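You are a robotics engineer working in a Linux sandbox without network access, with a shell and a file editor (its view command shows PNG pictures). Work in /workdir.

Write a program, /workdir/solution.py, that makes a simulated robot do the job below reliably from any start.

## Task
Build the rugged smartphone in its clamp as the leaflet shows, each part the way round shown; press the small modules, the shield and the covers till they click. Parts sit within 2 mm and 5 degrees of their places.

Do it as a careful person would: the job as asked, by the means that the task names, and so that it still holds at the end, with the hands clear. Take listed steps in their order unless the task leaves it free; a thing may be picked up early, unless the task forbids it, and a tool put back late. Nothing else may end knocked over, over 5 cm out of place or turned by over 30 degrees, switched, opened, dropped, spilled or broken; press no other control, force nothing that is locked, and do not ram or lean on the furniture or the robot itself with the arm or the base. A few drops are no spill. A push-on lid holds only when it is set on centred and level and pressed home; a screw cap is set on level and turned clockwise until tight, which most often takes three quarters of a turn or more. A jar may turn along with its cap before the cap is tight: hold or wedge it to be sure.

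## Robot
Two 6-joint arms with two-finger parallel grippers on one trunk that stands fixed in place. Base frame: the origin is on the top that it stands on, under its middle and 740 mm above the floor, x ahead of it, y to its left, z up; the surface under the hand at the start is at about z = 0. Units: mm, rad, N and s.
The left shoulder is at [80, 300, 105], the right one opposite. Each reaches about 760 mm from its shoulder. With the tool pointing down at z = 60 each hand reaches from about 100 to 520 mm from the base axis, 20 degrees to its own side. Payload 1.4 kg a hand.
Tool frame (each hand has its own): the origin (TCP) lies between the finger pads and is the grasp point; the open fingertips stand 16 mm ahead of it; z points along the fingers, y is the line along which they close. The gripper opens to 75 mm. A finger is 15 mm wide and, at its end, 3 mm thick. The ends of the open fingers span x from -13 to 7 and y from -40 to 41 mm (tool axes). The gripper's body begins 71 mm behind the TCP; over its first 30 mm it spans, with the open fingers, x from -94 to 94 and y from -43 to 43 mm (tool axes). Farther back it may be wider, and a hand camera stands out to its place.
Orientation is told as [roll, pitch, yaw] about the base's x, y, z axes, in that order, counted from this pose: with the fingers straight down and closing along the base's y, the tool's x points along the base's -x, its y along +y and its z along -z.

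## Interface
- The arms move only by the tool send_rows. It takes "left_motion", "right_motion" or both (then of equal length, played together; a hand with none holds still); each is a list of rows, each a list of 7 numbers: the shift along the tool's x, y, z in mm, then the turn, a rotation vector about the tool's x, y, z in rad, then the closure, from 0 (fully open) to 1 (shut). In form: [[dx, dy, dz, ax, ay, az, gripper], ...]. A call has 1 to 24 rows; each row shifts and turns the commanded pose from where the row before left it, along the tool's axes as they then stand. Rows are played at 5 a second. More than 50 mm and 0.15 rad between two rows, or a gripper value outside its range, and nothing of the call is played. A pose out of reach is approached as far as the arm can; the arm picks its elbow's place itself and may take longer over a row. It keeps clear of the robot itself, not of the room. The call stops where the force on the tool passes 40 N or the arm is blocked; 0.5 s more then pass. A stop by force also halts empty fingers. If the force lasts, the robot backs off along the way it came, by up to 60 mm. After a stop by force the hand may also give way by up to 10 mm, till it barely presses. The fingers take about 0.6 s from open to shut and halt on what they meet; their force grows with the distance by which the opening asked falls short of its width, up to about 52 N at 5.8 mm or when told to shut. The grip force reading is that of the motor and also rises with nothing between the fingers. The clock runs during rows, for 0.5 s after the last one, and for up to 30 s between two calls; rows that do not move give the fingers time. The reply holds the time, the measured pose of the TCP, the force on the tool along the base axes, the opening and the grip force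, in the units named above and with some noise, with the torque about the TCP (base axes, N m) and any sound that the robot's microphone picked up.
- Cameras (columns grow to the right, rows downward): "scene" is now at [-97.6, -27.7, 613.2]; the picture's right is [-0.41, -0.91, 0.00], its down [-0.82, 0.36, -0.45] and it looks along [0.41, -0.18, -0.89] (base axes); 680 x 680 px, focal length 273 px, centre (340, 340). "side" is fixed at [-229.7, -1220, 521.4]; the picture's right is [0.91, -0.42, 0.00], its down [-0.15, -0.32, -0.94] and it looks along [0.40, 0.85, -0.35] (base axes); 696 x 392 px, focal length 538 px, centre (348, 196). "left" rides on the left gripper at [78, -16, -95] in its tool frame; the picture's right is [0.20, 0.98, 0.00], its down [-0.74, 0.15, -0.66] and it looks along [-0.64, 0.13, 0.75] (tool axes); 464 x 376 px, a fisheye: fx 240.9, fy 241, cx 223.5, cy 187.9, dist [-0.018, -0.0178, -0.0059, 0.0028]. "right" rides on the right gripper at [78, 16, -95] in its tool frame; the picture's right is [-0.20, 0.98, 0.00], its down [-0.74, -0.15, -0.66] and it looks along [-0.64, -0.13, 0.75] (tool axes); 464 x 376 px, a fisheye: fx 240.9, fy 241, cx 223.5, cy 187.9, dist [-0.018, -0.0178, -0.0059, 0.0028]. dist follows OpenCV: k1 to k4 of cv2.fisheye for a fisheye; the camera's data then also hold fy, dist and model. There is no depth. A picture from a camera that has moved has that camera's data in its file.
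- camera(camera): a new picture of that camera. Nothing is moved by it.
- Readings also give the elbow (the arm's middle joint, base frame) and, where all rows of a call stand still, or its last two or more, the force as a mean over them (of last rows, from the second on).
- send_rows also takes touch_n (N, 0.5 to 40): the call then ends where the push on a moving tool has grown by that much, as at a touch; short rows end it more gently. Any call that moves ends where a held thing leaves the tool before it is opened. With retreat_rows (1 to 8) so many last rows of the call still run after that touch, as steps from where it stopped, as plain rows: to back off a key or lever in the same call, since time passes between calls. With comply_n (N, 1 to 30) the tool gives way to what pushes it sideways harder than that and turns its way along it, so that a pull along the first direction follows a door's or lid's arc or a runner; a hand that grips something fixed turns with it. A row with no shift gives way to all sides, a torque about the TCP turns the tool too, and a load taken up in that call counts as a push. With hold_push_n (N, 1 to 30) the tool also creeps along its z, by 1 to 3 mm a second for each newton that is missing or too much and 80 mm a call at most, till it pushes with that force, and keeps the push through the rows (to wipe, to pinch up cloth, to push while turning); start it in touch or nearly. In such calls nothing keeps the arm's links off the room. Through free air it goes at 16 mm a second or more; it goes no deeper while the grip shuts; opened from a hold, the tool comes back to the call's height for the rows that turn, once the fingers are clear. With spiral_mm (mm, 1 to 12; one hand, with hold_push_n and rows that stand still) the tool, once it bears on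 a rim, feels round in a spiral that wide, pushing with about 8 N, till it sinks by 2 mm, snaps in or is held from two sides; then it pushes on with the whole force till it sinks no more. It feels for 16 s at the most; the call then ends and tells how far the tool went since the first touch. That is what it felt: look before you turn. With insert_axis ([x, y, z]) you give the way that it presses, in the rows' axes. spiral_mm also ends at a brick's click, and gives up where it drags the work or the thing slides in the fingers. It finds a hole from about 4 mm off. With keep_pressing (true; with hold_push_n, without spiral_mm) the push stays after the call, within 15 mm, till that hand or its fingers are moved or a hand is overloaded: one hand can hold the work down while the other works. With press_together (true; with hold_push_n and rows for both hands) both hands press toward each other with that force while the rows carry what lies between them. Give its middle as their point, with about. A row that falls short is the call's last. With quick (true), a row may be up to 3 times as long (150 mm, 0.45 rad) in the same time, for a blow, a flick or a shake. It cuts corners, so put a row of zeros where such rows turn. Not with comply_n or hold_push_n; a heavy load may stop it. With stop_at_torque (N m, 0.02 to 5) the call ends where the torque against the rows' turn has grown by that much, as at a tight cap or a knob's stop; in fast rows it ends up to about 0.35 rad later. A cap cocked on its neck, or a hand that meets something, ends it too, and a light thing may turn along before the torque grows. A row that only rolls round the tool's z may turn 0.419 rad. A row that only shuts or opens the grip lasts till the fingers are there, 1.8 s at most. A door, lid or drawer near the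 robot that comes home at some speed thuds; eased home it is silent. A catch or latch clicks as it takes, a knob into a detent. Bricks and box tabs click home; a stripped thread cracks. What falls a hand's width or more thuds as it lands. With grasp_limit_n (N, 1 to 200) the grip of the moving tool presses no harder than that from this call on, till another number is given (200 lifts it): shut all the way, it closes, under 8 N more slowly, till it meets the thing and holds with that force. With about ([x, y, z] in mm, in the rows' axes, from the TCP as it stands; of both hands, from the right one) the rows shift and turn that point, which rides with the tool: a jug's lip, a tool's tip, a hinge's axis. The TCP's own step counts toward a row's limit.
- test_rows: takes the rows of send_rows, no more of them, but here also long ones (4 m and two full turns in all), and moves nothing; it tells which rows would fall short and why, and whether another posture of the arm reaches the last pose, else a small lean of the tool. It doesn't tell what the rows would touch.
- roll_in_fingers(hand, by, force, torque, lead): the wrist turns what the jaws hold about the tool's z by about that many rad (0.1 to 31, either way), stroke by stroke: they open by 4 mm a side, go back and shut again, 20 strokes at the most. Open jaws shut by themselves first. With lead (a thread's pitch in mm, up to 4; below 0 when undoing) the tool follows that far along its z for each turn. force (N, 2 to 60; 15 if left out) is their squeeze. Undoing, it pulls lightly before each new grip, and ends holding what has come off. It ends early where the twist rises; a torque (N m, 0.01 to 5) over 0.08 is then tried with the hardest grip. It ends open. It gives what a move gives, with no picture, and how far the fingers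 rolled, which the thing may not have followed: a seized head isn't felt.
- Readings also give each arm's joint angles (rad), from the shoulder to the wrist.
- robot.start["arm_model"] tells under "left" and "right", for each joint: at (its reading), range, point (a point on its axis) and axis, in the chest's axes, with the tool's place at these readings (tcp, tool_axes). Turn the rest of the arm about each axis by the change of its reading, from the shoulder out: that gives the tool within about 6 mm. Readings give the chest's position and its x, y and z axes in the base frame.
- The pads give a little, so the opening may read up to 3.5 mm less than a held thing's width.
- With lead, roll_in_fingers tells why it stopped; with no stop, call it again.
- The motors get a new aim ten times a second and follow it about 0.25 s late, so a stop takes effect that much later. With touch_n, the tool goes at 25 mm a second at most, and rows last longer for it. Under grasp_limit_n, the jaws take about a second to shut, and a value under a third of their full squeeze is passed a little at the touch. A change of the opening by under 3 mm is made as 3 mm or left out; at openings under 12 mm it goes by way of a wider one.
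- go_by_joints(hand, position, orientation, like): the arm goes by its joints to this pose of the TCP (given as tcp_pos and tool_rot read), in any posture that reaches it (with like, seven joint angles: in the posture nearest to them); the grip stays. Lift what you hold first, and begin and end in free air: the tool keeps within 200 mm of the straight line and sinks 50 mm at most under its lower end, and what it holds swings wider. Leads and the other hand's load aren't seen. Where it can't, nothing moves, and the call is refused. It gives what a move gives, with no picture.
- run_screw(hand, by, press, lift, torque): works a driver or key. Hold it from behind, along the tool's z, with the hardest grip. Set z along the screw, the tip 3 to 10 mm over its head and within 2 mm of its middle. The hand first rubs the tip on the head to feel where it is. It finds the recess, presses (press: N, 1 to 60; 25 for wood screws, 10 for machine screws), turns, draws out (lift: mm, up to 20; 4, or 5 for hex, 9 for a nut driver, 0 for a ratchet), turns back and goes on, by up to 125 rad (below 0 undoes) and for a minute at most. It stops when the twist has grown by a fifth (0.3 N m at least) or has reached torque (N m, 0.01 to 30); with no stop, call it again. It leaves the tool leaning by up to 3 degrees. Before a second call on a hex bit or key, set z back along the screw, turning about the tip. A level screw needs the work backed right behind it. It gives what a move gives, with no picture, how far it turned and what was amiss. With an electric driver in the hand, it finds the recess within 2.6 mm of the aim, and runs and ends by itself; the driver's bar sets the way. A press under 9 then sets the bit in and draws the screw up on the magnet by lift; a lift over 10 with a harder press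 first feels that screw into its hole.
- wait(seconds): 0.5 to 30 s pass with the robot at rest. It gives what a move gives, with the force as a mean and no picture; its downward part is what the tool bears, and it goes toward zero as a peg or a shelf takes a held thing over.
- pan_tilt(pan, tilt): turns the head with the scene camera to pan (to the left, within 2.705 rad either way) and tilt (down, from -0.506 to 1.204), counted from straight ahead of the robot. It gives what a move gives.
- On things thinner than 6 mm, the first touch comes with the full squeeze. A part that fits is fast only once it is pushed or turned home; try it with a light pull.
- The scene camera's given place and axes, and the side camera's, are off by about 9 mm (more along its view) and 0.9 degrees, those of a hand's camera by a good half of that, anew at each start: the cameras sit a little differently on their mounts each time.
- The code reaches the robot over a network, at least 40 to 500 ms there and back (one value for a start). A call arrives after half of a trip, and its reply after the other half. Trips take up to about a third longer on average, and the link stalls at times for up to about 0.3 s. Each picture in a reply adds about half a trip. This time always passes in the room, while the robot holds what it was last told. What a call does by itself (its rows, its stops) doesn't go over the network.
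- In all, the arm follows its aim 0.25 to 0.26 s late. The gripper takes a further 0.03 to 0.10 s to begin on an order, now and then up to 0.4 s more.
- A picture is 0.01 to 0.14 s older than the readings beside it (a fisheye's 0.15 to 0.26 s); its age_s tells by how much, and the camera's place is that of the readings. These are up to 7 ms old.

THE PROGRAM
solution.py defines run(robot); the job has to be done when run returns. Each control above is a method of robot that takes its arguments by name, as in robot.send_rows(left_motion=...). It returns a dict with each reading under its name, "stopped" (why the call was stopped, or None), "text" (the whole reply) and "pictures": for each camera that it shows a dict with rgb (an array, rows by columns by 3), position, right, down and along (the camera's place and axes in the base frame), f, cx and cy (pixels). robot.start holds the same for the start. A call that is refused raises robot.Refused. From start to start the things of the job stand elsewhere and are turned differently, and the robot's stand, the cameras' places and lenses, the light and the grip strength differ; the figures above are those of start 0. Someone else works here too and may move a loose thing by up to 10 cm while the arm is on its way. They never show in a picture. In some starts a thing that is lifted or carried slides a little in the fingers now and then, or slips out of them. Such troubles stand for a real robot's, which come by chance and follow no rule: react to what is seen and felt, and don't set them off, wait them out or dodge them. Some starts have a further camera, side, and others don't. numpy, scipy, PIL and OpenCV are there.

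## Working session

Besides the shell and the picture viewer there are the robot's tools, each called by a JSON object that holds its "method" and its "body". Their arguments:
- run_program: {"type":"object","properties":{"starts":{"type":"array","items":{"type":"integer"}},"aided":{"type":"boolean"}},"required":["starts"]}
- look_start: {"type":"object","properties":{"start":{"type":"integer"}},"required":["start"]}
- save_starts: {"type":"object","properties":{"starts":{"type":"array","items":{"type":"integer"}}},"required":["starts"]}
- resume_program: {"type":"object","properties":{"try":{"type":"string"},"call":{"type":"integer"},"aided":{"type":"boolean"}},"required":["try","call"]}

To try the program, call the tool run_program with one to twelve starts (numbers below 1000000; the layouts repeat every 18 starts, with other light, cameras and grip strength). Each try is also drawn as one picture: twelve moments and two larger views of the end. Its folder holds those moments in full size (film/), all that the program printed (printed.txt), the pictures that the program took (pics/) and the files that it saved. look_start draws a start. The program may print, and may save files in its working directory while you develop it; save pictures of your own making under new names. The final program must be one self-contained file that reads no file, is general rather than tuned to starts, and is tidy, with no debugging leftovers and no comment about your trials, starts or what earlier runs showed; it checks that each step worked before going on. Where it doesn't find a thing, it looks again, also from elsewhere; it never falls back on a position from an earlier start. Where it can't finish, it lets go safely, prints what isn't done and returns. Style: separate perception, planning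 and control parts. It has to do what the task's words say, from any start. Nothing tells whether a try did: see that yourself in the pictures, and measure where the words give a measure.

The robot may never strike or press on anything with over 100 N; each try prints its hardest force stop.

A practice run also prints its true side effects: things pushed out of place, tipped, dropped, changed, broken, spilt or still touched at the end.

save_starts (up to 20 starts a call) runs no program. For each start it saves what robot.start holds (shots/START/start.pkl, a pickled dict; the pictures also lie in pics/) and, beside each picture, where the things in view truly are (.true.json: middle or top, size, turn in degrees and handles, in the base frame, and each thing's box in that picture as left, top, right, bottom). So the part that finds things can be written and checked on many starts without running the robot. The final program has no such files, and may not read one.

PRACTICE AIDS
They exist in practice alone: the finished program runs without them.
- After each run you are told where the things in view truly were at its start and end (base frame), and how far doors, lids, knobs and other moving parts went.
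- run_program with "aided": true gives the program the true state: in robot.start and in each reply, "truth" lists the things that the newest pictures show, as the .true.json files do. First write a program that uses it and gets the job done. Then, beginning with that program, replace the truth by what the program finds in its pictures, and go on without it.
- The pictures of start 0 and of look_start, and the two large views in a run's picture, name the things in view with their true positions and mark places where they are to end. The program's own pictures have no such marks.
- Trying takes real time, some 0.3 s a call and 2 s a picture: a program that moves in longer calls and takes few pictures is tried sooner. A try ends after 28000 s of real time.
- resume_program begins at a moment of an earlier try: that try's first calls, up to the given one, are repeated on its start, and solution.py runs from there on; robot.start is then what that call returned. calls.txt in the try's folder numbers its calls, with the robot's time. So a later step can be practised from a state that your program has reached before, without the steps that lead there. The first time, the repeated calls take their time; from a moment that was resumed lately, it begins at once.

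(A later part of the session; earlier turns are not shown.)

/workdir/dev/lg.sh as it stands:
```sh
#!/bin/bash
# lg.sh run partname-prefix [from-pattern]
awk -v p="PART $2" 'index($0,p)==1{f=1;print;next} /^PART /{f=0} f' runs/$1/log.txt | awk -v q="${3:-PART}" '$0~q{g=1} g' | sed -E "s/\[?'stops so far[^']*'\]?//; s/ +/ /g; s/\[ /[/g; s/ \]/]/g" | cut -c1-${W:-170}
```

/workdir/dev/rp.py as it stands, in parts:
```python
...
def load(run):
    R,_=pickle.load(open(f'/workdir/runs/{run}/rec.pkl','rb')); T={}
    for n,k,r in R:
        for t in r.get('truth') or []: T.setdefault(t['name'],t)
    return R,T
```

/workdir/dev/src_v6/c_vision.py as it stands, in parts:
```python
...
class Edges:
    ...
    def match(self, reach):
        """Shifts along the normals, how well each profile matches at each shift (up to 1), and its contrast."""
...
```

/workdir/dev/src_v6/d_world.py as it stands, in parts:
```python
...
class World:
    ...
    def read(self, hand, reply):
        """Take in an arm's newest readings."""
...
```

{"method": "run_program", "body": {"starts": [60,61]}}

```text
start 60: the program ran to its end; ended at 1323 s after 817 calls; force stops 0; side effects: none; picture: runs/030_start60/film.png
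truly, at the start (base frame, mm): green main board middle [232.0, 315.0, 4.0], turned -167.0 degrees; silver battery middle [352.0, 315.0, 5.0], turned -125.0 degrees; large black camera middle [481.0, 213.0, 4.0], turned 89.0 degrees; gold camera middle [144.0, 19.0, 4.0], turned 41.0 degrees; small teal camera middle [516.0, 274.0, 4.0], turned 113.0 degrees; white earpiece middle [234.0, 384.0, 4.0], turned 19.0 degrees; loudspeaker middle [97.0, -185.0, 4.0], turned -16.0 degrees; blue charging module middle [382.0, -113.0, 4.0], turned 99.0 degrees; yellow card reader middle [178.0, -171.0, 3.0], turned -137.0 degrees; silver buzzer middle [225.0, 181.0, 3.0], turned -137.0 degrees; red headphone jack middle [385.0, 227.0, 4.0], turned 63.0 degrees; black camera cover middle [352.0, -277.0, 7.0], turned -178.0 degrees; grey speaker cover middle [128.0, -81.0, 7.0], turned -104.0 degrees; orange battery door middle [252.0, -395.0, 7.0], turned 121.0 degrees; copper shield middle [409.0, -42.0, 3.0], turned -91.0 degrees; leaflet middle [549.0, -58.0, 133.0], turned -88.0 degrees
truly, at the end (base frame, mm): green main board middle [325.0, 43.0, 22.0], turned -90.0 degrees; silver battery middle [325.0, -3.0, 23.0], turned -90.0 degrees; large black camera middle [348.0, 68.0, 23.0], turned -90.0 degrees; gold camera middle [328.0, 68.0, 23.0], turned 0.0 degrees; small teal camera middle [312.0, 68.0, 23.0], turned -1.0 degrees; white earpiece middle [297.0, 68.0, 22.0], turned -90.0 degrees; loudspeaker middle [345.0, -56.0, 22.0], turned -90.0 degrees; blue charging module middle [318.0, -70.0, 22.0], turned 90.0 degrees; yellow card reader middle [320.0, -46.0, 21.0], turned 180.0 degrees; silver buzzer middle [299.0, -47.0, 21.0], turned 90.0 degrees;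 red headphone jack middle [298.0, -69.0, 22.0], turned -90.0 degrees; black camera cover middle [325.0, 54.0, 28.0], turned -90.0 degrees; grey speaker cover middle [325.0, -57.0, 28.0], turned -90.0 degrees; orange battery door middle [325.0, -3.0, 28.0], turned 90.0 degrees; copper shield middle [318.0, 43.0, 24.0], turned -90.0 degrees
Setback: the silver battery slipped out of the fingers.
The phone is built.

start 61: the program ran to its end; ended at 1183 s after 846 calls; force stops 0; side effects: none; picture: runs/030_start61/film.png
truly, at the start (base frame, mm): green main board middle [223.0, -198.0, 4.0], turned -106.0 degrees; silver battery middle [97.0, -51.0, 5.0], turned -173.0 degrees; large black camera middle [275.0, 36.0, 4.0], turned -110.0 degrees; gold camera middle [353.0, 112.0, 4.0], turned 3.0 degrees; small teal camera middle [426.0, -57.0, 4.0], turned -7.0 degrees; white earpiece middle [178.0, 58.0, 4.0], turned -92.0 degrees; loudspeaker middle [239.0, -510.0, 4.0], turned 81.0 degrees; blue charging module middle [399.0, -258.0, 4.0], turned 22.0 degrees; yellow card reader middle [300.0, -535.0, 3.0], turned -68.0 degrees; silver buzzer middle [350.0, 1.0, 3.0], turned 96.0 degrees; red headphone jack middle [159.0, -327.0, 4.0], turned -45.0 degrees; black camera cover middle [412.0, -486.0, 7.0], turned -109.0 degrees; grey speaker cover middle [91.0, -465.0, 7.0], turned 27.0 degrees; orange battery door middle [390.0, -670.0, 7.0], turned 140.0 degrees; copper shield middle [189.0, -39.0, 3.0], turned -64.0 degrees; leaflet middle [574.0, -200.0, 133.0], turned -90.0 degrees
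truly, at the end (base frame, mm): green main board middle [325.0, -157.0, 22.0], turned -90.0 degrees; silver battery middle [325.0, -203.0, 23.0], turned -90.0 degrees; large black camera middle [348.0, -132.0, 23.0], turned 0.0 degrees; gold camera middle [328.0, -132.0, 23.0], turned -90.0 degrees; small teal camera middle [312.0, -132.0, 23.0], turned -90.0 degrees; white earpiece middle [297.0, -132.0, 22.0], turned 90.0 degrees; loudspeaker middle [345.0, -256.0, 22.0], turned 90.0 degrees; blue charging module middle [318.0, -270.0, 22.0], turned -90.0 degrees; yellow card reader middle [320.0, -246.0, 21.0], turned 1.0 degrees; silver buzzer middle [299.0, -247.0, 21.0], turned 90.0 degrees; red headphone jack middle [298.0, -269.0, 22.0], turned -90.0 degrees; black camera cover middle [325.0, -146.0, 28.0], turned -90.0 degrees; grey speaker cover middle [325.0, -257.0, 28.0], turned -90.0 degrees; orange battery door middle [325.0, -203.0, 28.0], turned 90.0 degrees; copper shield middle [318.0, -157.0, 24.0], turned -90.0 degrees; leaflet middle [574.0, -200.0, 133.0], turned -90.0 degrees
Setback: the silver buzzer did not go in.
The phone is built.
```

View /workdir/runs/030_start60/film.png

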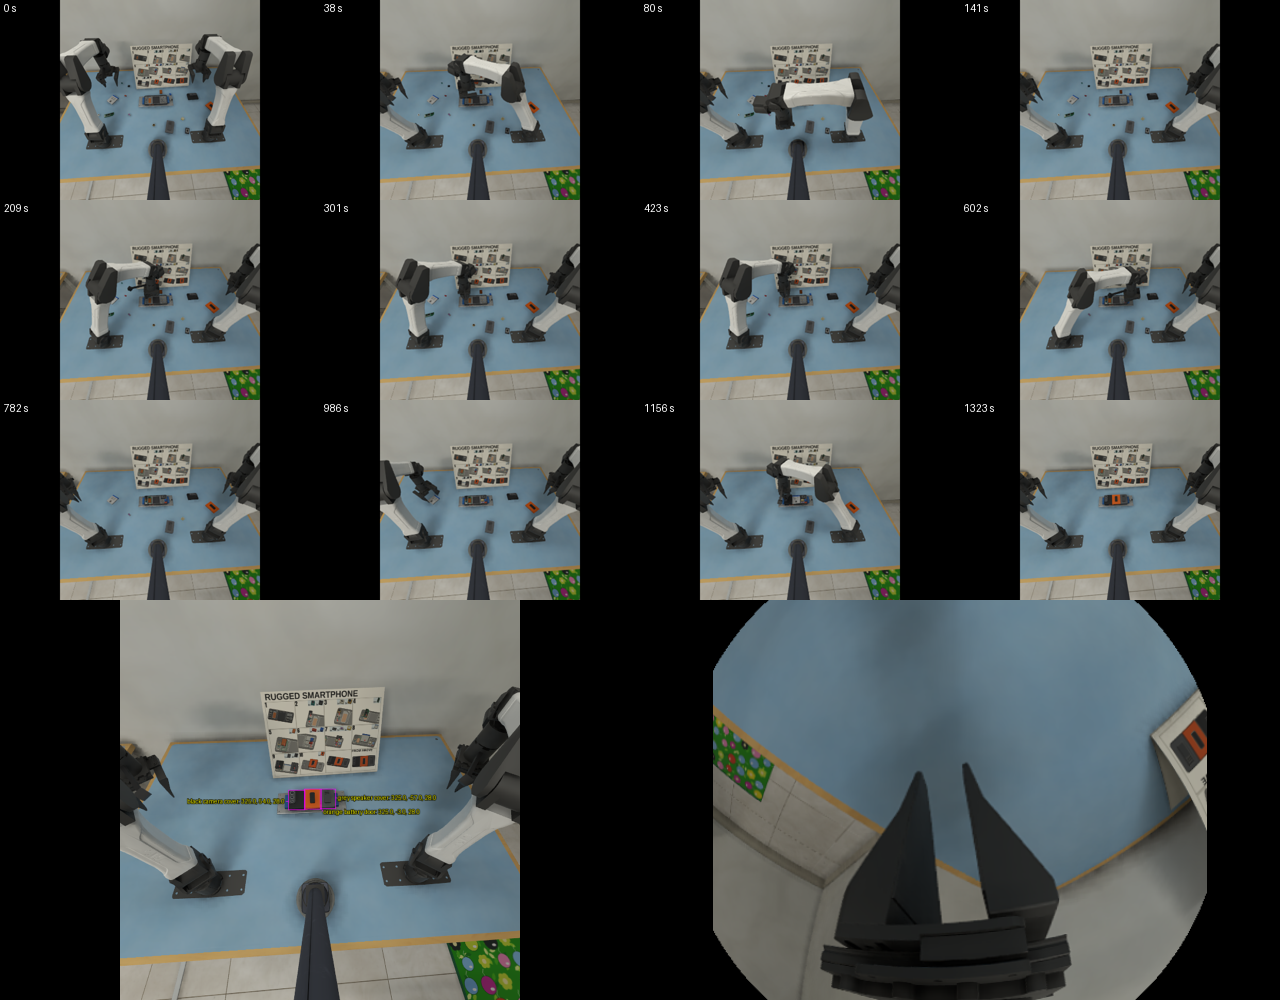

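```bash
cd /workdir && cp solution.py dev/clean_v1.py; W=150 dev/lg.sh 029_start54 "blue" | grep  "MOVE\|grip\|pre \|post\|misfit\|SETB\|spiral\|room" | head -70
```

```text
MOVE blue charging module (right y 0) 0.00 place
grip blue charging module [0.28 0.26 0.67] -1.10
room 3.99 79.06
pre [0.45 0.27 4.95 0.03 0.08 -0.04]
 r t561.6 n2 [0. 0. 0.] spiral_mm tip [265.55 -166.51 19.97] F (-0.50 -2.90 9.40) gap 13.90 
post [-0.17 2.54 1.77 1.5 -2.39 -0.74] 0.32
misfit blue charging module 2.63 1.77 2.83 TRUE [271.0, -170.0] yaw 90.0 tilt 2 z [19.0, 27.0]
room 1.56 47.92
pre [-0.17 0.42 4.88 0.27 0.18 -0.27]
 r t589.6 n2 [0. 0. 0.] spiral_mm tip [262.59 -163.86 19.56] F (-2.30 0.20 12.10) gap 13.90 
post [-2.04 -0.74 2.15 0.19 6.79 0.9] 2.22
misfit blue charging module 2.26 2.15 6.82 TRUE [268.0, -169.0] yaw 91.0 tilt 29 z [19.0, 31.0]
room 0.57 44.44
pre [-0.02 -0.5 4.53 -0.27 0.07 -0.1]
 r t615.6 n2 [0. 0. 0.] spiral_mm tip [263. -163.74 19.47] F (-3.10 0.20 10.00) gap 13.90 
post [-3.18 -0.28 2.83 -0.26 7.35 0.73] 3.32
misfit blue charging module 3.38 2.83 7.40 TRUE [268.0, -167.0] yaw 91.0 tilt 30 z [18.0, 31.0]
SETBACK the blue charging module did not go in
MOVE blue charging module (right y 2) 0.00 place
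grip blue charging module [-0.24 -0.15 1.17] -1.10
room 4.29 76.32
pre [0.14 -0.22 4.21 0.11 0.01 -0.13]
 r t694.9 n2 [0. 0. 0.] spiral_mm tip [265.67 -166.83 22.03] F (-1.00 2.50 11.40) gap 13.90 
post [0.09 2.42 0.63 0.31 -2.12 -0.04] -0.08
misfit blue charging module 2.42 0.63 2.15 TRUE [271.0, -170.0] yaw 90.0 tilt 4 z [19.0, 28.0]
room 3.55 75.14
pre [-0.22 0.12 4.29 -0.02 0.11 0.03]
 r t728.3 n2 [0. 0. 0.] spiral_mm tip [264.41 -163.28 21.48] F (-1.30 -2.70 8.80) gap 13.90 
post [-1.86 1.36 3.34 1.25 -2.4 0.57] 1.97
misfit blue charging module 1.98 3.34 2.72 TRUE [269.0, -168.0] yaw 90.0 tilt 5 z [20.0, 28.0]
room 4.30 64.47
pre [0.16 0.38 4.56 0.43 -0.13 -0.22]
 r t760.2 n2 [0. 0. 0.] spiral_mm tip [265.56 -164.76 21.31] F (-3.80 -0.50 9.40) gap 13.90 
post [-1.24 1.65 4.54 0.76 15.09 0.09] 1.28
misfit blue charging module 1.67 4.54 15.18 TRUE [270.0, -168.0] yaw 90.0 tilt 6 z [20.0, 29.0]
SETBACK the blue charging module did not go in
MOVE blue charging module (right y 0) 0.00 place
grip blue charging module [-0.53 0.23 -0.65] -1.10
room -1.25 60.46
pre [0.07 -0.09 5.48 0.17 0.15 -0.02]
 r t842.8 n2 [0. 0. 0.] spiral_mm tip [262.99 -164.07 20.9] F (-1.50 1.20 10.60) gap 13.90 
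post [-1.67 -0.55 4.51 0.41 9.22 0.25] 1.72
misfit blue charging module 1.80 4.51 9.28 TRUE [268.0, -169.0] yaw 91.0 tilt 30 z [19.0, 32.0]
room 0.12 44.89
pre [-0.05 0.2 3.95 -0.09 -0.08 -0.02]
 r t872.4 n2 [0. 0. 0.] spiral_mm tip [263.28 -165.83 20.37] F (-1.40 6.30 9.60) gap 13.90 
post [-0.89 -0.54 4.61 -1.01 11.51 0.71] 1.01
misfit blue charging module 1.18 4.61 11.61 TRUE [268.0, -171.0] yaw 90.0 tilt 30 z [20.0, 33.0]
room 0.71 50.89
pre [0.46 -0.28 3.68 -0.18 -0.04 -0.01]
 r t901.3 n2 [0. 0. 0.] spiral_mm tip [263.03 -163.79 19.79] F (-4.50 1.20 8.00) gap 13.90 
post [-3.65 -0.67 2.79 -0.29 6.37 0.83] 3.81
misfit blue charging module 3.86 2.79 6.41 TRUE [268.0, -167.0] yaw 91.0 tilt 27 z [19.0, 31.0]
SETBACK the blue charging module did not go in
MOVE blue charging module (right y 2) 0.00 place
grip blue charging module [0.51 -0.09 0.95] -1.10
room 5.47 72.16
pre [0.32 0.09 4.29 -0.26 -0.43 -0.21]
 r t962.1 n2 [0. 0. 0.] spiral_mm tip [263.02 -167.85 21.99] F (-0.30 -0.70 0.10) gap 13.90 STOP it sank and bears again, or is held from two sides; t
misfit blue charging module 0.32 -0.08 0.04 TRUE [268.0, -170.0] yaw 90.0 tilt 0 z [18.0, 25.0]
```

```bash
cd /workdir && W=170 dev/lg.sh 029_start56 "yellow" | grep -v "fit \|look\|taken" | sed -n 12,75p
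```

```text
 r t703.2 n1 [1.21 -0.5 6.8] tip [440.8 -39.16 5.47] F (3.20 3.30 1.40) gap 27.90 
 r t704.0 n1 [0.82 0.98 1.38] tip [439.12 -40.01 2.33] F (0.50 0.00 0.00) gap 27.90 
 r t704.8 n1 [0.71 -0.34 -0.93] tip [438.37 -38.45 2.41] F (4.70 2.90 -0.90) gap 27.90 
 r t705.6 n1 [1.59 -0.06 -0.94] tip [439.49 -40.14 2.34] F (-1.80 -1.00 -0.10) gap 27.90 
 r t706.8 n1 [1.14 0.14 9.02] tip [440.85 -39.97 0.55] F (0.80 1.60 5.20) gap 27.90 
touch 0.43
 r t707.6 n1 [-1.14 -0.14 -9.02] tip [439.22 -41.24 1.25] F (2.70 1.40 -0.30) gap 27.90 
 r t708.7 n1 [-0.16 -1.18 -2.4] tip [441.75 -40.47 3.09] F (6.40 4.10 0.70) gap 27.90 
 r t709.5 n1 [-0.73 0.87 -0.36] tip [441.13 -41.23 1.89] F (2.80 2.40 0.30) gap 27.90 
 r t710.3 n1 [-0.79 0.1 -1.03] tip [441.09 -41.55 2.] F (1.20 0.80 0.20) gap 27.90 
 r t711.1 n1 [-0.86 -0.04 -0.89] tip [440.54 -41.66 3.09] F (-1.40 -1.30 -1.30) gap 27.90 
 r t711.9 n1 [-0.53 -0.31 -0.27] tip [440.86 -40.65 3.5] F (1.40 2.00 -1.00) gap 27.90 
 r t713.8 n1 [0. 0. 0.] tip [440.99 -40.75 6.79] F (-2.80 -2.50 -1.20) gap 14.90 
grip yellow card reader [-0.41 -1.78 3.22] -1.10
 r t715.3 n1 [0. 0. 0.] tip [441.06 -40.56 7.] F (-0.30 0.30 0.40) gap 27.90 
 r t716.5 n1 [0.01 -0.26 3.35] tip [440.79 -39.91 5.5] F (-0.10 -1.00 0.00) gap 27.90 
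 r t717.4 n1 [0.4 -0. 1.39] tip [441.77 -39.74 4.95] F (1.80 0.90 1.50) gap 27.90 
 r t718.2 n1 [-0.03 0.53 0.79] tip [440.27 -40.28 2.21] F (0.70 1.00 0.60) gap 27.90 
 r t719.0 n1 [0.1 -0.37 -0.92] tip [440.21 -40.1 3.55] F (-3.60 -2.00 -2.10) gap 27.90 
 r t720.9 n1 [0. 0. 0.] tip [440.58 -38.72 3.38] F (-0.30 0.20 -0.20) gap 14.90 
grip yellow card reader [-0.32 -0.09 -0.91] -1.10
 r t722.2 n1 [-2.45 -0.85 -18.83] tip [441.75 -39.75 18.36] F (6.00 5.60 0.80) gap 14.90 
 r t726.0 n12 [-63.66 49.21 -11.57] tip [371. -0.75 36.34] F (1.00 2.20 1.20) gap 14.90 
room 2.48 66.30
 r t727.4 n1 [-1.06 -0.12 3.95] tip [370.6 0.12 33.05] F (-3.70 -3.60 -1.00) gap 14.90 
 r t728.9 n1 [0.36 0.27 7.14] tip [370.82 1.28 27.] F (1.40 0.80 0.60) gap 14.90 
 r t730.2 n1 [0.44 0.15 1.17] tip [370.73 0.92 26.49] F (-5.20 -5.30 -1.50) gap 14.90 
pre [-0.05 0.21 5.28 0.13 -0.1 -0.25]
 r t748.0 n2 [0. 0. 0.] spiral_mm tip [372.19 2.54 21.13] F (-2.20 0.00 11.30) gap 14.90 
 r t749.2 n3 [-1.62 -0.14 -10.25] tip [371.92 0.08 20.89] F (-3.70 -3.10 5.80) gap 14.90 
post [0.23 -0.58 0.73 -0.93 0.37 -0.52] -0.16
bear
 r t751.7 n2 [2.12 0.15 13.84] tip [371.12 0.14 20.64] F (3.30 4.90 8.30) gap 14.90 
 r t752.8 n2 [2.12 0.15 13.84] tip [371.01 0.03 19.65] F (2.00 2.40 13.70) gap 14.90 
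 r t753.8 n2 [2.12 0.15 13.84] tip [370.99 0.08 19.17] F (-1.20 -0.30 16.00) gap 14.90 
 r t754.8 n2 [2.12 0.15 13.84] tip [370.86 0.13 18.67] F (-0.90 -0.70 21.20) gap 14.90 
 r t755.8 n2 [1.85 0.13 12.11] tip [371.33 0.12 18.17] F (-2.50 -0.40 25.90) gap 14.90 
 r t756.6 n1 [0.97 0.07 6.3] tip [371.28 0.11 17.89] F (-2.40 -1.60 29.10) gap 14.90 
 r t757.4 n1 [0.61 0.04 3.95] tip [370.96 -0.17 16.79] F (-3.70 -3.50 29.40) gap 14.90 
 r t758.2 n1 [0.61 0.04 3.95] tip [370.38 -0.81 14.23] F (-4.30 -2.50 29.90) gap 14.90 
 r t759.1 n1 [0.61 0.04 3.95] tip [370.05 -1.12 12.82] F (-4.40 -3.50 30.80) gap 14.90 
 r t759.9 n1 [0.61 0.04 3.95] tip [369.59 -1.58 11.82] F (-4.70 -4.30 30.80) gap 14.90 
 r t761.9 n7 [-5.26 -0.38 -34.35] tip [371.28 0.15 18.56] F (-7.00 -4.90 19.00) gap 14.90 
 r t763.5 n5 [-3.03 -0.22 -19.77] tip [371.2 0.1 19.68] F (-4.80 -4.50 11.50) gap 14.90 
 r t764.7 n3 [-1.61 -0.12 -10.5] tip [371.45 0.22 20.17] F (-2.40 -3.60 6.80) gap 14.90 
 r t765.5 n1 [-0.72 -0.05 -4.69] tip [371.37 0.35 20.42] F (-4.50 -4.90 4.30) gap 14.90 
 r t767.2 n1 [-1.52 -0.18 -10.83] tip [370.71 -0.47 28.79] F (-1.50 -1.80 -1.20) gap 14.90 
room 2.38 65.31
 r t768.7 n1 [-1.56 -0.51 -3.01] tip [372.25 0.77 36.35] F (-2.90 -2.60 -0.50) gap 14.90 
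 r t769.5 n1 [0.62 1.07 3.5] tip [371.36 0.85 33.38] F (1.00 0.00 -0.10) gap 14.90 
 r t771.1 n1 [0.89 0.88 7.41] tip [370.59 -0.38 24.82] F (-5.10 -5.90 -1.70) gap 14.90 
 r t771.9 n1 [-0.82 -0.15 -0.76] tip [370.56 0.02 25.5] F (-0.60 -1.30 -0.80) gap 14.90 
 r t773.3 n1 [-0.45 -0.11 0.29] tip [370.68 1.7 24.71] F (1.80 0.50 0.60) gap 14.90 
 r t774.1 n1 [0.79 -0.08 -0.68] tip [369.91 1.06 23.69] F (1.80 2.00 -0.80) gap 14.90 
 r t774.9 n1 [0.15 -0.53 -1.13] tip [370.79 0.06 23.09] F (-0.40 0.60 0.40) gap 14.90 
 r t775.8 n1 [-0.46 -0.01 -1.34] tip [370.64 0.22 23.59] F (-0.80 -0.80 -0.20) gap 14.90 
 r t776.6 n1 [-0.32 -0.1 -1.05] tip [370.94 0.79 25.48] F (1.80 1.60 0.50) gap 14.90 
pre [0.14 0.23 4.57 0.05 -0.19 -0.05]
 r t794.3 n2 [0. 0. 0.] spiral_mm tip [371.71 0.33 19.92] F (-1.60 0.60 10.70) gap 14.90 
 r t795.3 n2 [-1.59 -0.19 -9.49] tip [371.73 0.4 20.09] F (-4.40 -2.20 6.00) gap 14.90 
post [0.3 -0.22 0.62 -0.49 0.7 0.08] -0.29
bear
 r t797.8 n2 [2.27 0.1 13.81] tip [370.97 0.43 20.63] F (2.40 2.10 7.70) gap 14.90 
 r t798.8 n2 [2.27 0.1 13.81] tip [371.13 0.58 19.93] F (2.40 2.20 12.30) gap 14.90 
```

```bash
cd /workdir && W=170 dev/lg.sh 024_start50 "gold" | grep -v " fit \|look\|taken" | awk '/^room/{g=1} g' | head -64; W=170 dev/lg.sh 029_start56 "yellow" | grep "misfit" | head -5
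```

```text
room 2.19 57.34
 l t284.1 n1 [-5.78 -0.14 10.51] tip [325.53 107.58 34.92] F (-1.00 0.70 0.20) gap 11.80 
 l t286.0 n1 [-2.2 0.72 4.85] tip [325.14 107.68 30.47] F (-0.40 -0.50 0.30) gap 11.80 
 l t288.3 n1 [-0.36 0.66 1.25] tip [325.89 108.1 28.4] F (-0.60 0.10 2.10) gap 11.80 
 l t289.1 n1 [0.73 0.96 -0.38] tip [324.53 107.97 28.24] F (1.10 1.80 -1.20) gap 11.80 
 l t289.9 n1 [0.53 -0.06 -0.44] tip [324.24 107.8 28.26] F (2.30 0.10 -0.40) gap 11.80 
 l t307.5 n2 [0. 0. 0.] spiral_mm tip [324.55 111.14 21.62] F (-4.40 -2.10 9.30) gap 11.80 
 l t308.5 n2 [3.19 -0.44 -7.19] tip [324.82 111.85 22.25] F (-2.00 -5.00 4.00) gap 11.80 
misfit gold camera 0.89 1.08 10.16 TRUE [328.0, 118.0] yaw 177.0 tilt 10 z [19.0, 30.0]
bear
 l t312.1 n2 [-7.63 0.79 11.71] tip [323.02 105.94 23.75] F (-3.20 3.40 9.70) gap 11.80 
 l t313.1 n2 [-7.63 0.79 11.71] tip [322.77 105.83 22.48] F (-3.80 9.10 13.40) gap 11.80 
 l t314.1 n2 [-7.63 0.79 11.71] tip [322.02 99.63 21.71] F (-2.00 12.90 18.60) gap 11.80 
 l t315.1 n2 [-7.63 0.79 11.71] tip [321.41 96.59 20.96] F (-6.20 17.70 26.40) gap 11.80 
 l t315.9 n1 [-3.13 0.32 4.81] tip [320.63 95.09 20.6] F (-9.60 14.70 25.70) gap 11.80 
 l t316.7 n1 [-3.61 0.37 5.54] tip [319.62 93.49 19.15] F (-9.00 14.40 27.60) gap 11.80 
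 l t317.5 n1 [-2.31 0.24 3.56] tip [319.57 93.46 18.75] F (-11.80 16.60 33.00) gap 11.80 
 l t319.8 n8 [20.43 -2.11 -31.38] tip [321.2 93.19 22.44] F (-2.30 3.20 10.50) gap 11.80 
 l t320.8 n2 [5.11 -0.53 -7.84] tip [322.13 94.41 22.95] F (0.00 0.10 4.70) gap 11.80 
 l t322.4 n1 [9.22 -1.16 -8.24] tip [320.88 93.44 32.66] F (0.50 0.20 -2.10) gap 11.80 
room 2.25 56.32
 l t325.5 n3 [-4.64 -1.71 -10.42] tip [325.01 105.9 36.77] F (0.60 -0.20 -1.20) gap 11.80 
 l t327.5 n1 [-2.99 0.12 6.36] tip [326.02 105.97 31.36] F (-1.00 0.60 -1.00) gap 11.80 
 l t328.3 n1 [-1.11 0.97 1.11] tip [326.02 105.84 29.3] F (0.80 -1.20 0.60) gap 11.80 
 l t329.1 n1 [-0.41 0.88 -0.34] tip [325.84 106.21 29.31] F (0.40 -0.80 -0.60) gap 11.80 
 l t330.1 n1 [-0.19 0.72 -0.22] tip [324.51 106.71 28.92] F (-0.20 -0.40 0.20) gap 11.80 
 l t332.1 n1 [0.22 -0.61 -0.31] tip [323.2 106.98 28.] F (0.10 -0.10 -0.30) gap 11.80 
 l t332.9 n1 [0.59 -1.09 -0.64] tip [324.29 106.59 28.56] F (0.20 -0.30 0.20) gap 11.80 
 l t350.9 n2 [0. 0. 0.] spiral_mm tip [323.57 109.52 21.15] F (-2.90 -4.00 8.80) gap 11.80 
 l t351.9 n2 [3.03 -0.45 -6.57] tip [324.18 110.28 21.49] F (0.10 -5.70 5.10) gap 11.80 
misfit gold camera 1.30 0.65 11.28 TRUE [328.0, 118.0] yaw 177.0 tilt 8 z [20.0, 31.0]
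bear
 l t355.3 n2 [-7.85 1.39 11.51] tip [323.86 105.25 23.35] F (-5.50 1.30 7.00) gap 11.80 
 l t356.3 n2 [-7.85 1.39 11.51] tip [323.68 105.11 22.39] F (-4.60 9.80 15.20) gap 11.80 
 l t357.3 n2 [-7.85 1.39 11.51] tip [322.62 95.98 21.95] F (-3.70 7.50 16.10) gap 11.80 
 l t358.3 n2 [-7.85 1.39 11.51] tip [321.45 93.29 22.07] F (-6.60 12.20 24.80) gap 11.80 
 l t359.1 n1 [-4.34 0.77 6.37] tip [320.7 93.38 19.47] F (-7.00 15.00 31.40) gap 11.80 
 l t361.3 n8 [19.9 -3.52 -29.19] tip [322.34 93.95 23.32] F (-1.70 0.70 7.00) gap 11.80 
 l t362.1 n1 [2.8 -0.5 -4.11] tip [322.86 94.58 23.59] F (0.10 -0.30 5.10) gap 11.80 
 l t363.9 n1 [0. 0. 0.] tip [323.8 91.74 31.78] F (-1.80 -0.80 -0.60) gap 18.90 STOP the force on the tool passed its limit at 40 N (the readings HEARD pop, pop 
 l t365.7 n2 [14.56 -3.1 -14.26] tip [323.96 91.91 50.84] F (-1.60 -0.10 -1.10) gap 15.80 
misfit gold camera 21.44 2.27 14.34 TRUE [327.0, 99.0] yaw 180.0 tilt 10 z [18.0, 29.0]
direct 0.13
 l t368.7 n1 [0. 0. 0.] tip [324.35 92.17 52.09] F (1.80 1.00 -0.10) gap 24.80 
MOVE gold camera (left x 3) 0.00 place
 l t374.2 n24 [8.58 -16.2 -8.69] tip [322.34 86.61 60.96] F (-1.00 0.60 -0.30) gap 24.80 
 l t375.0 n1 [0. 0. 0.] tip [322.34 86.61 60.96] F (-1.40 0.30 -0.30) gap 24.80 
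 l t376.6 n2 [0.03 0.07 23.64] tip [323.33 88.05 37.02] F (3.00 -1.40 2.00) gap 24.80 
 l t377.9 n1 [0.48 -0.35 2.97] tip [322.51 87.08 34.42] F (-0.90 1.10 0.00) gap 24.80 
 l t378.8 n1 [-0.02 0.43 12.72] tip [322.28 86.37 21.76] F (-1.70 1.80 0.80) gap 24.80 
 l t380.8 n1 [0. 0. 0.] tip [321.57 87.34 20.2] F (0.30 0.00 1.10) gap 11.80 
grip gold camera [0.04 -0.78 -1.32] -1.20
 l t382.5 n1 [0. 0. 0.] tip [321.91 86.92 20.06] F (0.00 -0.60 0.30) gap 24.80 
 l t384.0 n1 [1.11 -0.44 -1.17] tip [321.64 87.09 20.06] F (0.50 0.20 -0.40) gap 24.80 
 l t384.9 n1 [0.54 -0.34 -0.87] tip [321.54 87.22 20.07] F (5.60 -3.40 0.00) gap 24.80 
 l t385.7 n1 [0.33 -0.3 -0.69] tip [320.87 87.69 20.97] F (1.10 -0.70 1.00) gap 24.80 
 l t386.9 n1 [0. 0. 0.] tip [320.44 88.33 21.19] F (0.00 -0.50 0.00) gap 11.80 
grip gold camera [-0.14 0.51 0.11] -1.20
 l t388.4 n1 [-0.6 1.34 -19.33] tip [320.2 87.67 39.23] F (3.60 -1.20 -0.40) gap 11.80 
 l t390.7 n6 [-3.09 20.94 0.51] tip [324.64 107.13 43.22] F (-0.10 0.10 0.00) gap 11.80 
room 2.33 73.21
 l t392.3 n1 [-0.39 0.55 11.61] tip [323.24 108.15 31.68] F (0.00 -0.70 1.40) gap 11.80 
 l t393.6 n1 [-1.36 -0.16 5.51] tip [324.72 107.49 26.34] F (0.60 -0.90 0.50) gap 11.80 
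 l t394.4 n1 [0.77 0.17 0.2] tip [323.5 108.05 24.79] F (2.90 -2.40 -0.30) gap 11.80 
misfit yellow card reader 0.66 0.73 1.00 TRUE [370.0, 4.0] yaw 179.0 tilt 1 z [19.0, 26.0]
misfit yellow card reader 0.31 0.62 0.86 TRUE [370.0, 4.0] yaw -180.0 tilt 1 z [19.0, 26.0]
misfit yellow card reader 0.17 0.01 0.05 TRUE [370.0, 4.0] yaw 179.0 tilt 0 z [19.0, 26.0]
misfit yellow card reader 0.28 0.33 0.26 TRUE [370.0, 4.0] yaw 180.0 tilt 0 z [19.0, 26.0]
misfit yellow card reader 0.08 -0.10 1.51 TRUE [370.0, 4.0] yaw -180.0 tilt 0 z [18.0, 25.0]
```

```bash
cd /workdir && W=170 dev/lg.sh 029_start56 "yellow" | grep -v " fit \|look\|taken" | sed -n 78,135p
```

```text
 r t799.8 n2 [2.27 0.1 13.81] tip [371.06 0.52 19.44] F (0.90 0.90 17.40) gap 14.90 
 r t800.8 n2 [2.27 0.1 13.81] tip [371.05 0.39 18.34] F (-4.60 -2.40 20.80) gap 14.90 
 r t801.8 n2 [2.07 0.09 12.58] tip [371.05 0.38 17.86] F (-3.60 -2.60 26.20) gap 14.90 
 r t802.7 n1 [0.97 0.04 5.92] tip [370.83 0.43 17.57] F (-2.70 -3.10 28.20) gap 14.90 
 r t803.5 n1 [0.65 0.03 3.95] tip [370.73 0.35 16.77] F (-3.30 -3.50 29.50) gap 14.90 
 r t804.3 n1 [0.65 0.03 3.95] tip [370.23 -0.16 14.37] F (-3.80 -3.40 29.90) gap 14.90 
 r t805.1 n1 [0.65 0.03 3.95] tip [370.17 -0.25 13.08] F (-3.70 -3.20 30.80) gap 14.90 
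 r t805.9 n1 [0.65 0.03 3.95] tip [369.21 -1.4 11.59] F (-3.70 -2.90 32.70) gap 14.90 
 r t808.1 n8 [-6.02 -0.26 -36.63] tip [371.07 0.3 18.86] F (-5.30 -5.80 18.60) gap 14.90 
 r t809.5 n4 [-3.16 -0.13 -19.24] tip [371.1 0.46 19.97] F (-2.60 -0.60 11.50) gap 14.90 
 r t810.8 n3 [-1.72 -0.07 -10.48] tip [371.04 0.29 20.46] F (-3.60 -1.90 6.10) gap 14.90 
 r t811.6 n1 [-0.63 -0.03 -3.82] tip [371.17 0.29 20.67] F (-6.10 -4.80 4.40) gap 14.90 
 r t813.8 n1 [0. 0. 0.] tip [370.22 1.74 23.74] F (-0.10 0.20 0.80) gap 18.90 HEARD pop, pop 
 r t814.8 n2 [-5.04 0.43 -22.52] tip [369.52 1.09 41.99] F (-1.20 -1.20 -1.70) gap 18.90 
final [-0.05 0.07 0.01 0.02 -0.04 -0.72]
misfit yellow card reader 0.17 0.01 0.05 TRUE [370.0, 4.0] yaw 179.0 tilt 0 z [19.0, 26.0]
press (right x 1) -0.12
 r t816.6 n1 [0. 0. 0.] tip [369.89 0.37 41.45] F (-0.50 -0.70 -0.10) gap 0.00 
 r t817.4 n1 [0.02 -1.23 7.78] tip [372.6 1.11 36.7] F (-3.20 -3.20 -0.70) gap 0.00 
 r t818.2 n1 [0.38 1.06 2.32] tip [371.76 0.7 34.56] F (-5.60 -5.80 -1.90) gap 0.00 
 r t819.5 n1 [0.51 0.73 6.37] tip [372.01 0.68 28.47] F (-4.10 -3.90 0.10) gap 0.00 
 r t820.3 n1 [-0.15 0.75 0.17] tip [371.75 1.05 28.26] F (0.20 0.40 -0.10) gap 0.00 
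bear
 r t821.3 n2 [1.79 0.22 13.88] tip [371.57 1.53 24.75] F (4.20 4.70 8.30) gap 0.00 
 r t822.3 n2 [1.79 0.22 13.88] tip [371.38 1.83 23.87] F (1.70 2.00 12.20) gap 0.00 
 r t823.3 n2 [1.79 0.22 13.88] tip [371.34 1.91 23.5] F (-3.00 -3.50 14.10) gap 0.00 
 r t824.3 n2 [1.79 0.22 13.88] tip [371.99 1.34 23.02] F (-0.60 -0.60 19.70) gap 0.00 
 r t825.3 n2 [1.79 0.22 13.88] tip [372.2 0.86 22.13] F (-4.80 -4.40 23.20) gap 0.00 
 r t826.3 n2 [1.25 0.15 9.67] tip [372.7 0.71 21.63] F (-3.20 -2.20 27.90) gap 0.00 
 r t827.2 n1 [0.51 0.06 3.97] tip [372.64 0.58 19.94] F (-4.50 -2.50 28.20) gap 0.00 
 r t828.0 n1 [0.51 0.06 3.97] tip [371.57 -0.29 17.26] F (-4.50 -3.40 29.30) gap 0.00 
 r t828.8 n1 [0.51 0.06 3.97] tip [371.41 -0.47 16.49] F (-4.70 -3.50 29.40) gap 0.00 
 r t829.6 n1 [0.51 0.06 3.97] tip [370.9 -0.92 15.69] F (-5.10 -2.30 31.70) gap 0.00 
 r t831.8 n8 [-4.6 -0.56 -35.58] tip [372.4 0.78 22.61] F (-4.90 -4.70 19.70) gap 0.00 
 r t833.4 n5 [-2.67 -0.33 -20.7] tip [372.6 0.98 23.85] F (-5.30 -5.40 8.50) gap 0.00 
 r t834.5 n2 [-0.88 -0.11 -6.82] tip [372.32 1.43 24.18] F (-4.00 -3.90 9.20) gap 0.00 
 r t835.5 n2 [-0.99 -0.12 -7.69] tip [372.09 1.73 24.88] F (-4.30 -3.90 6.00) gap 0.00 
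 r t837.1 n1 [-2.64 -1.08 -18.86] tip [372.01 0.49 40.98] F (-1.00 -1.20 -2.30) gap 0.00 
misfit yellow card reader 0.28 0.33 0.26 TRUE [370.0, 4.0] yaw 180.0 tilt 0 z [19.0, 26.0]
press (right y 0) -0.12
 r t841.5 n16 [0.41 -0.39 3.72] tip [369.79 2.44 39.73] F (1.10 1.80 0.40) gap 0.00 
 r t842.3 n1 [-0.89 -1.64 5.82] tip [371.71 -0.21 33.34] F (3.40 3.90 0.20) gap 0.00 
 r t843.9 n1 [1.02 0.81 4.6] tip [372.18 -0.33 30.07] F (-2.00 -1.90 -0.90) gap 0.00 
 r t844.7 n1 [0.71 0.77 0.97] tip [372.54 0.01 29.68] F (1.70 1.20 0.00) gap 0.00 
 r t845.5 n1 [0.74 0.41 0.5] tip [372.19 0.47 29.98] F (4.10 3.40 1.10) gap 0.00 
bear
 r t846.5 n2 [1.97 -0.2 13.86] tip [372.75 1.26 25.39] F (4.10 3.70 6.20) gap 0.00 
 r t847.5 n2 [1.97 -0.2 13.86] tip [372.3 1.1 24.01] F (2.90 3.50 9.10) gap 0.00 HEARD snap 
 r t848.5 n2 [-1.08 0.11 -7.55] tip [372.56 0.94 24.57] F (-4.80 -4.20 3.40) gap 0.00 
 r t850.2 n1 [-3.52 0.62 -18.59] tip [372.13 0.69 40.95] F (0.70 -0.30 -0.60) gap 0.00 
misfit yellow card reader 0.08 -0.10 1.51 TRUE [370.0, 4.0] yaw -180.0 tilt 0 z [18.0, 25.0]
secure yellow card reader
press (right y 0) -0.12
 r t851.9 n1 [2.06 0.2 7.14] tip [372.83 0.37 37.6] F (-6.20 -5.80 -1.20) gap 0.00 
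 r t852.7 n1 [1.66 0.27 2.99] tip [371.56 0.42 34.21] F (0.40 0.60 0.10) gap 0.00 
 r t854.3 n1 [0.86 -0.07 6.] tip [371.15 0.88 28.] F (2.80 2.30 1.70) gap 0.00 
bear
 r t855.3 n2 [1.88 -0.18 13.87] tip [371.2 0.86 24.32] F (2.60 1.30 5.90) gap 0.00 
```

```bash
cd /workdir && cat > dev/pops.py <<'EOF'
import pickle,glob,sys,numpy as np
for run in sorted(glob.glob('/workdir/runs/02[0-9]*')):
    try: L=open(run+'/log.txt').read()
    except Exception: continue
    if not any('HEARD' in l and 'pop' in l for l in L.split('\n')): continue
    R,V=pickle.load(open(run+'/rec.pkl','rb'))
    part=None; ps=[]
    for l in L.split('\n'):
        if l.startswith('PART'): part=l[5:]
        if 'HEARD' in l and 'pop' in l: ps.append(part)
    i=0
    for j,(n,k,r) in enumerate(R):
        if 'pop' in str(r.get('heard')):
            h='left' if 'left_motion' in k or k.get('hand')=='left' else 'right'
            print(run[14:],ps[i] if i<len(ps) else '',j,n,r['heard'],'rot',r[h+'_tool_rot'],'gap',R[j-1][2].get(h+'_finger_gap'),r[h+'_finger_gap'],len(k.get(h+'_motion',[]))); i+=1
EOF
python dev/pops.py
```

```text
020_start29 gold camera 529 send_rows pop rot [-0.009, 0.101, 0.023] gap 12.0 12.0 2
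020_start53 orange battery door 768 go_by_joints pop rot [-0.04, -0.037, -1.541] gap 42.9 42.9 0
022_start29 yellow card reader 562 send_rows pop, pop rot [-0.045, -0.128, -1.536] gap 15.1 21.1 1
022_start29 yellow card reader 631 send_rows pop rot [0.08, -0.192, -0.018] gap None 14.8 2
022_start43 blue charging module 414 send_rows pop rot [0.049, 0.002, -1.594] gap 14.0 14.0 2
022_start43 yellow card reader 594 send_rows pop rot [-0.028, -0.065, -0.016] gap 14.8 14.8 3
022_start50 orange battery door 730 send_rows pop rot [0.091, -0.164, -0.035] gap 17.1 17.1 2
022_start50 orange battery door 797 send_rows pop rot [0.035, 0.012, -0.12] gap None 17.1 6
024_start29 orange battery door 1085 send_rows snap, pop rot [0.115, -0.195, -0.026] gap 17.1 17.1 2
024_start50 gold camera 209 send_rows pop, pop rot [-0.177, 0.759, 1.309] gap 11.8 18.9 1
027_start51 grey speaker cover 333 send_rows pop rot [0.014, -0.077, -1.595] gap 42.8 42.8 2
027_start53 grey speaker cover 348 send_rows pop rot [-0.016, -0.016, -1.543] gap 42.9 42.9 1
029_start56 yellow card reader 517 send_rows pop, pop rot [-0.022, -0.189, 1.555] gap 14.9 18.9 1
```

```bash
cd /workdir && cat > dev/creep.py <<'EOF'
import re,glob,sys,numpy as np
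rows=[]
for run in sorted(sum([glob.glob('/workdir/runs/'+a+'*') for a in sys.argv[1:]],[])):
    C=[]; part=''
    for l in open(run+'/log.txt'):
        if l.startswith('MOVE'): part=' '.join(l.split('(')[0].split()[1:])
        m=re.match(r'  [lr] t([\d.]+) n(\d+) \[(.*?)\].*tip \[(.*?)\] F \((.*?)\) gap ([\d.]+)',l)
        if m: C.append((np.array(m[3].split(),float),np.array(m[4].split(),float),float(m[6]),part,float(m[1])))
        elif ' fit ' in l or l.startswith('look'): C.append(None)
    for i in range(6,len(C)):
        c=C[i]
        if c and C[i-1] and not c[0].any() and c[2]<C[i-1][2]-3 and c[1][2]<16 and C[i-1][1][2]<12:
            up=0; j=i-1
            while C[j] and C[j][0][2]<0: up-=C[j][0][2]; j-=1
            dn=0; j=i-1
            while C[j] and C[j][0][2]>0: dn+=C[j][0][2]; j-=1
            rows.append((up,dn,c[1][2]-C[i-1][1][2],np.hypot(*(c[1]-C[i-1][1])[:2]),c[2]<2,c[3]))
A=np.array([r[:5] for r in rows],float)
for n,m in (('down',A[:,1]>0),('up<1',(A[:,0]>0)&(A[:,0]<1)),('up1-2',(A[:,0]>=1)&(A[:,0]<2)),('up2-4',(A[:,0]>=2)&(A[:,0]<4)),('up4-7',(A[:,0]>=4)&(A[:,0]<7)),('up>7',A[:,0]>=7)):
    print(n,m.sum(),'dz mean %.2f sd %.2f'%(A[m,2].mean(),A[m,2].std()),'side %.2f'%A[m,3].mean(),'missed',A[m,4].sum())
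import collections
print(collections.Counter(r[5] for r in rows if r[4]))
print(collections.Counter(r[5] for r in rows))
EOF
python dev/creep.py 024 029; grep -h "^grip" runs/024*/log.txt runs/029*/log.txt | sed 's/\[/ /;s/\]/ /' | awk '{z=$(NF-1); n++; if(z<-1.1)lo++; if(z>2)hi++; s+=z; q+=z*z} END{print n,lo,hi,s/n,sqrt(q/n)}'
```

```text
down 102 dz mean 0.05 sd 0.73 side 0.67 missed 5.0
up<1 26 dz mean 0.18 sd 0.80 side 0.65 missed 1.0
up1-2 21 dz mean 0.28 sd 0.47 side 0.41 missed 1.0
up2-4 24 dz mean 1.16 sd 0.79 side 0.67 missed 6.0
up4-7 11 dz mean 1.45 sd 0.82 side 0.53 missed 0.0
up>7 41 dz mean 1.02 sd 0.99 side 0.78 missed 0.0
Counter({'green main board': 12, 'small teal camera': 1})
Counter({'green main board': 27, 'blue charging module': 20, 'small teal camera': 18, 'gold camera': 17, 'silver battery': 17, 'loudspeaker': 16, 'orange battery door': 16, 'red headphone jack': 15, 'large black camera': 13, 'copper shield': 13, 'silver buzzer': 13, 'yellow card reader': 13, 'white earpiece': 12, 'black camera cover': 8, 'grey speaker cover': 7})
243 14 7 0.229794 0.929265
```

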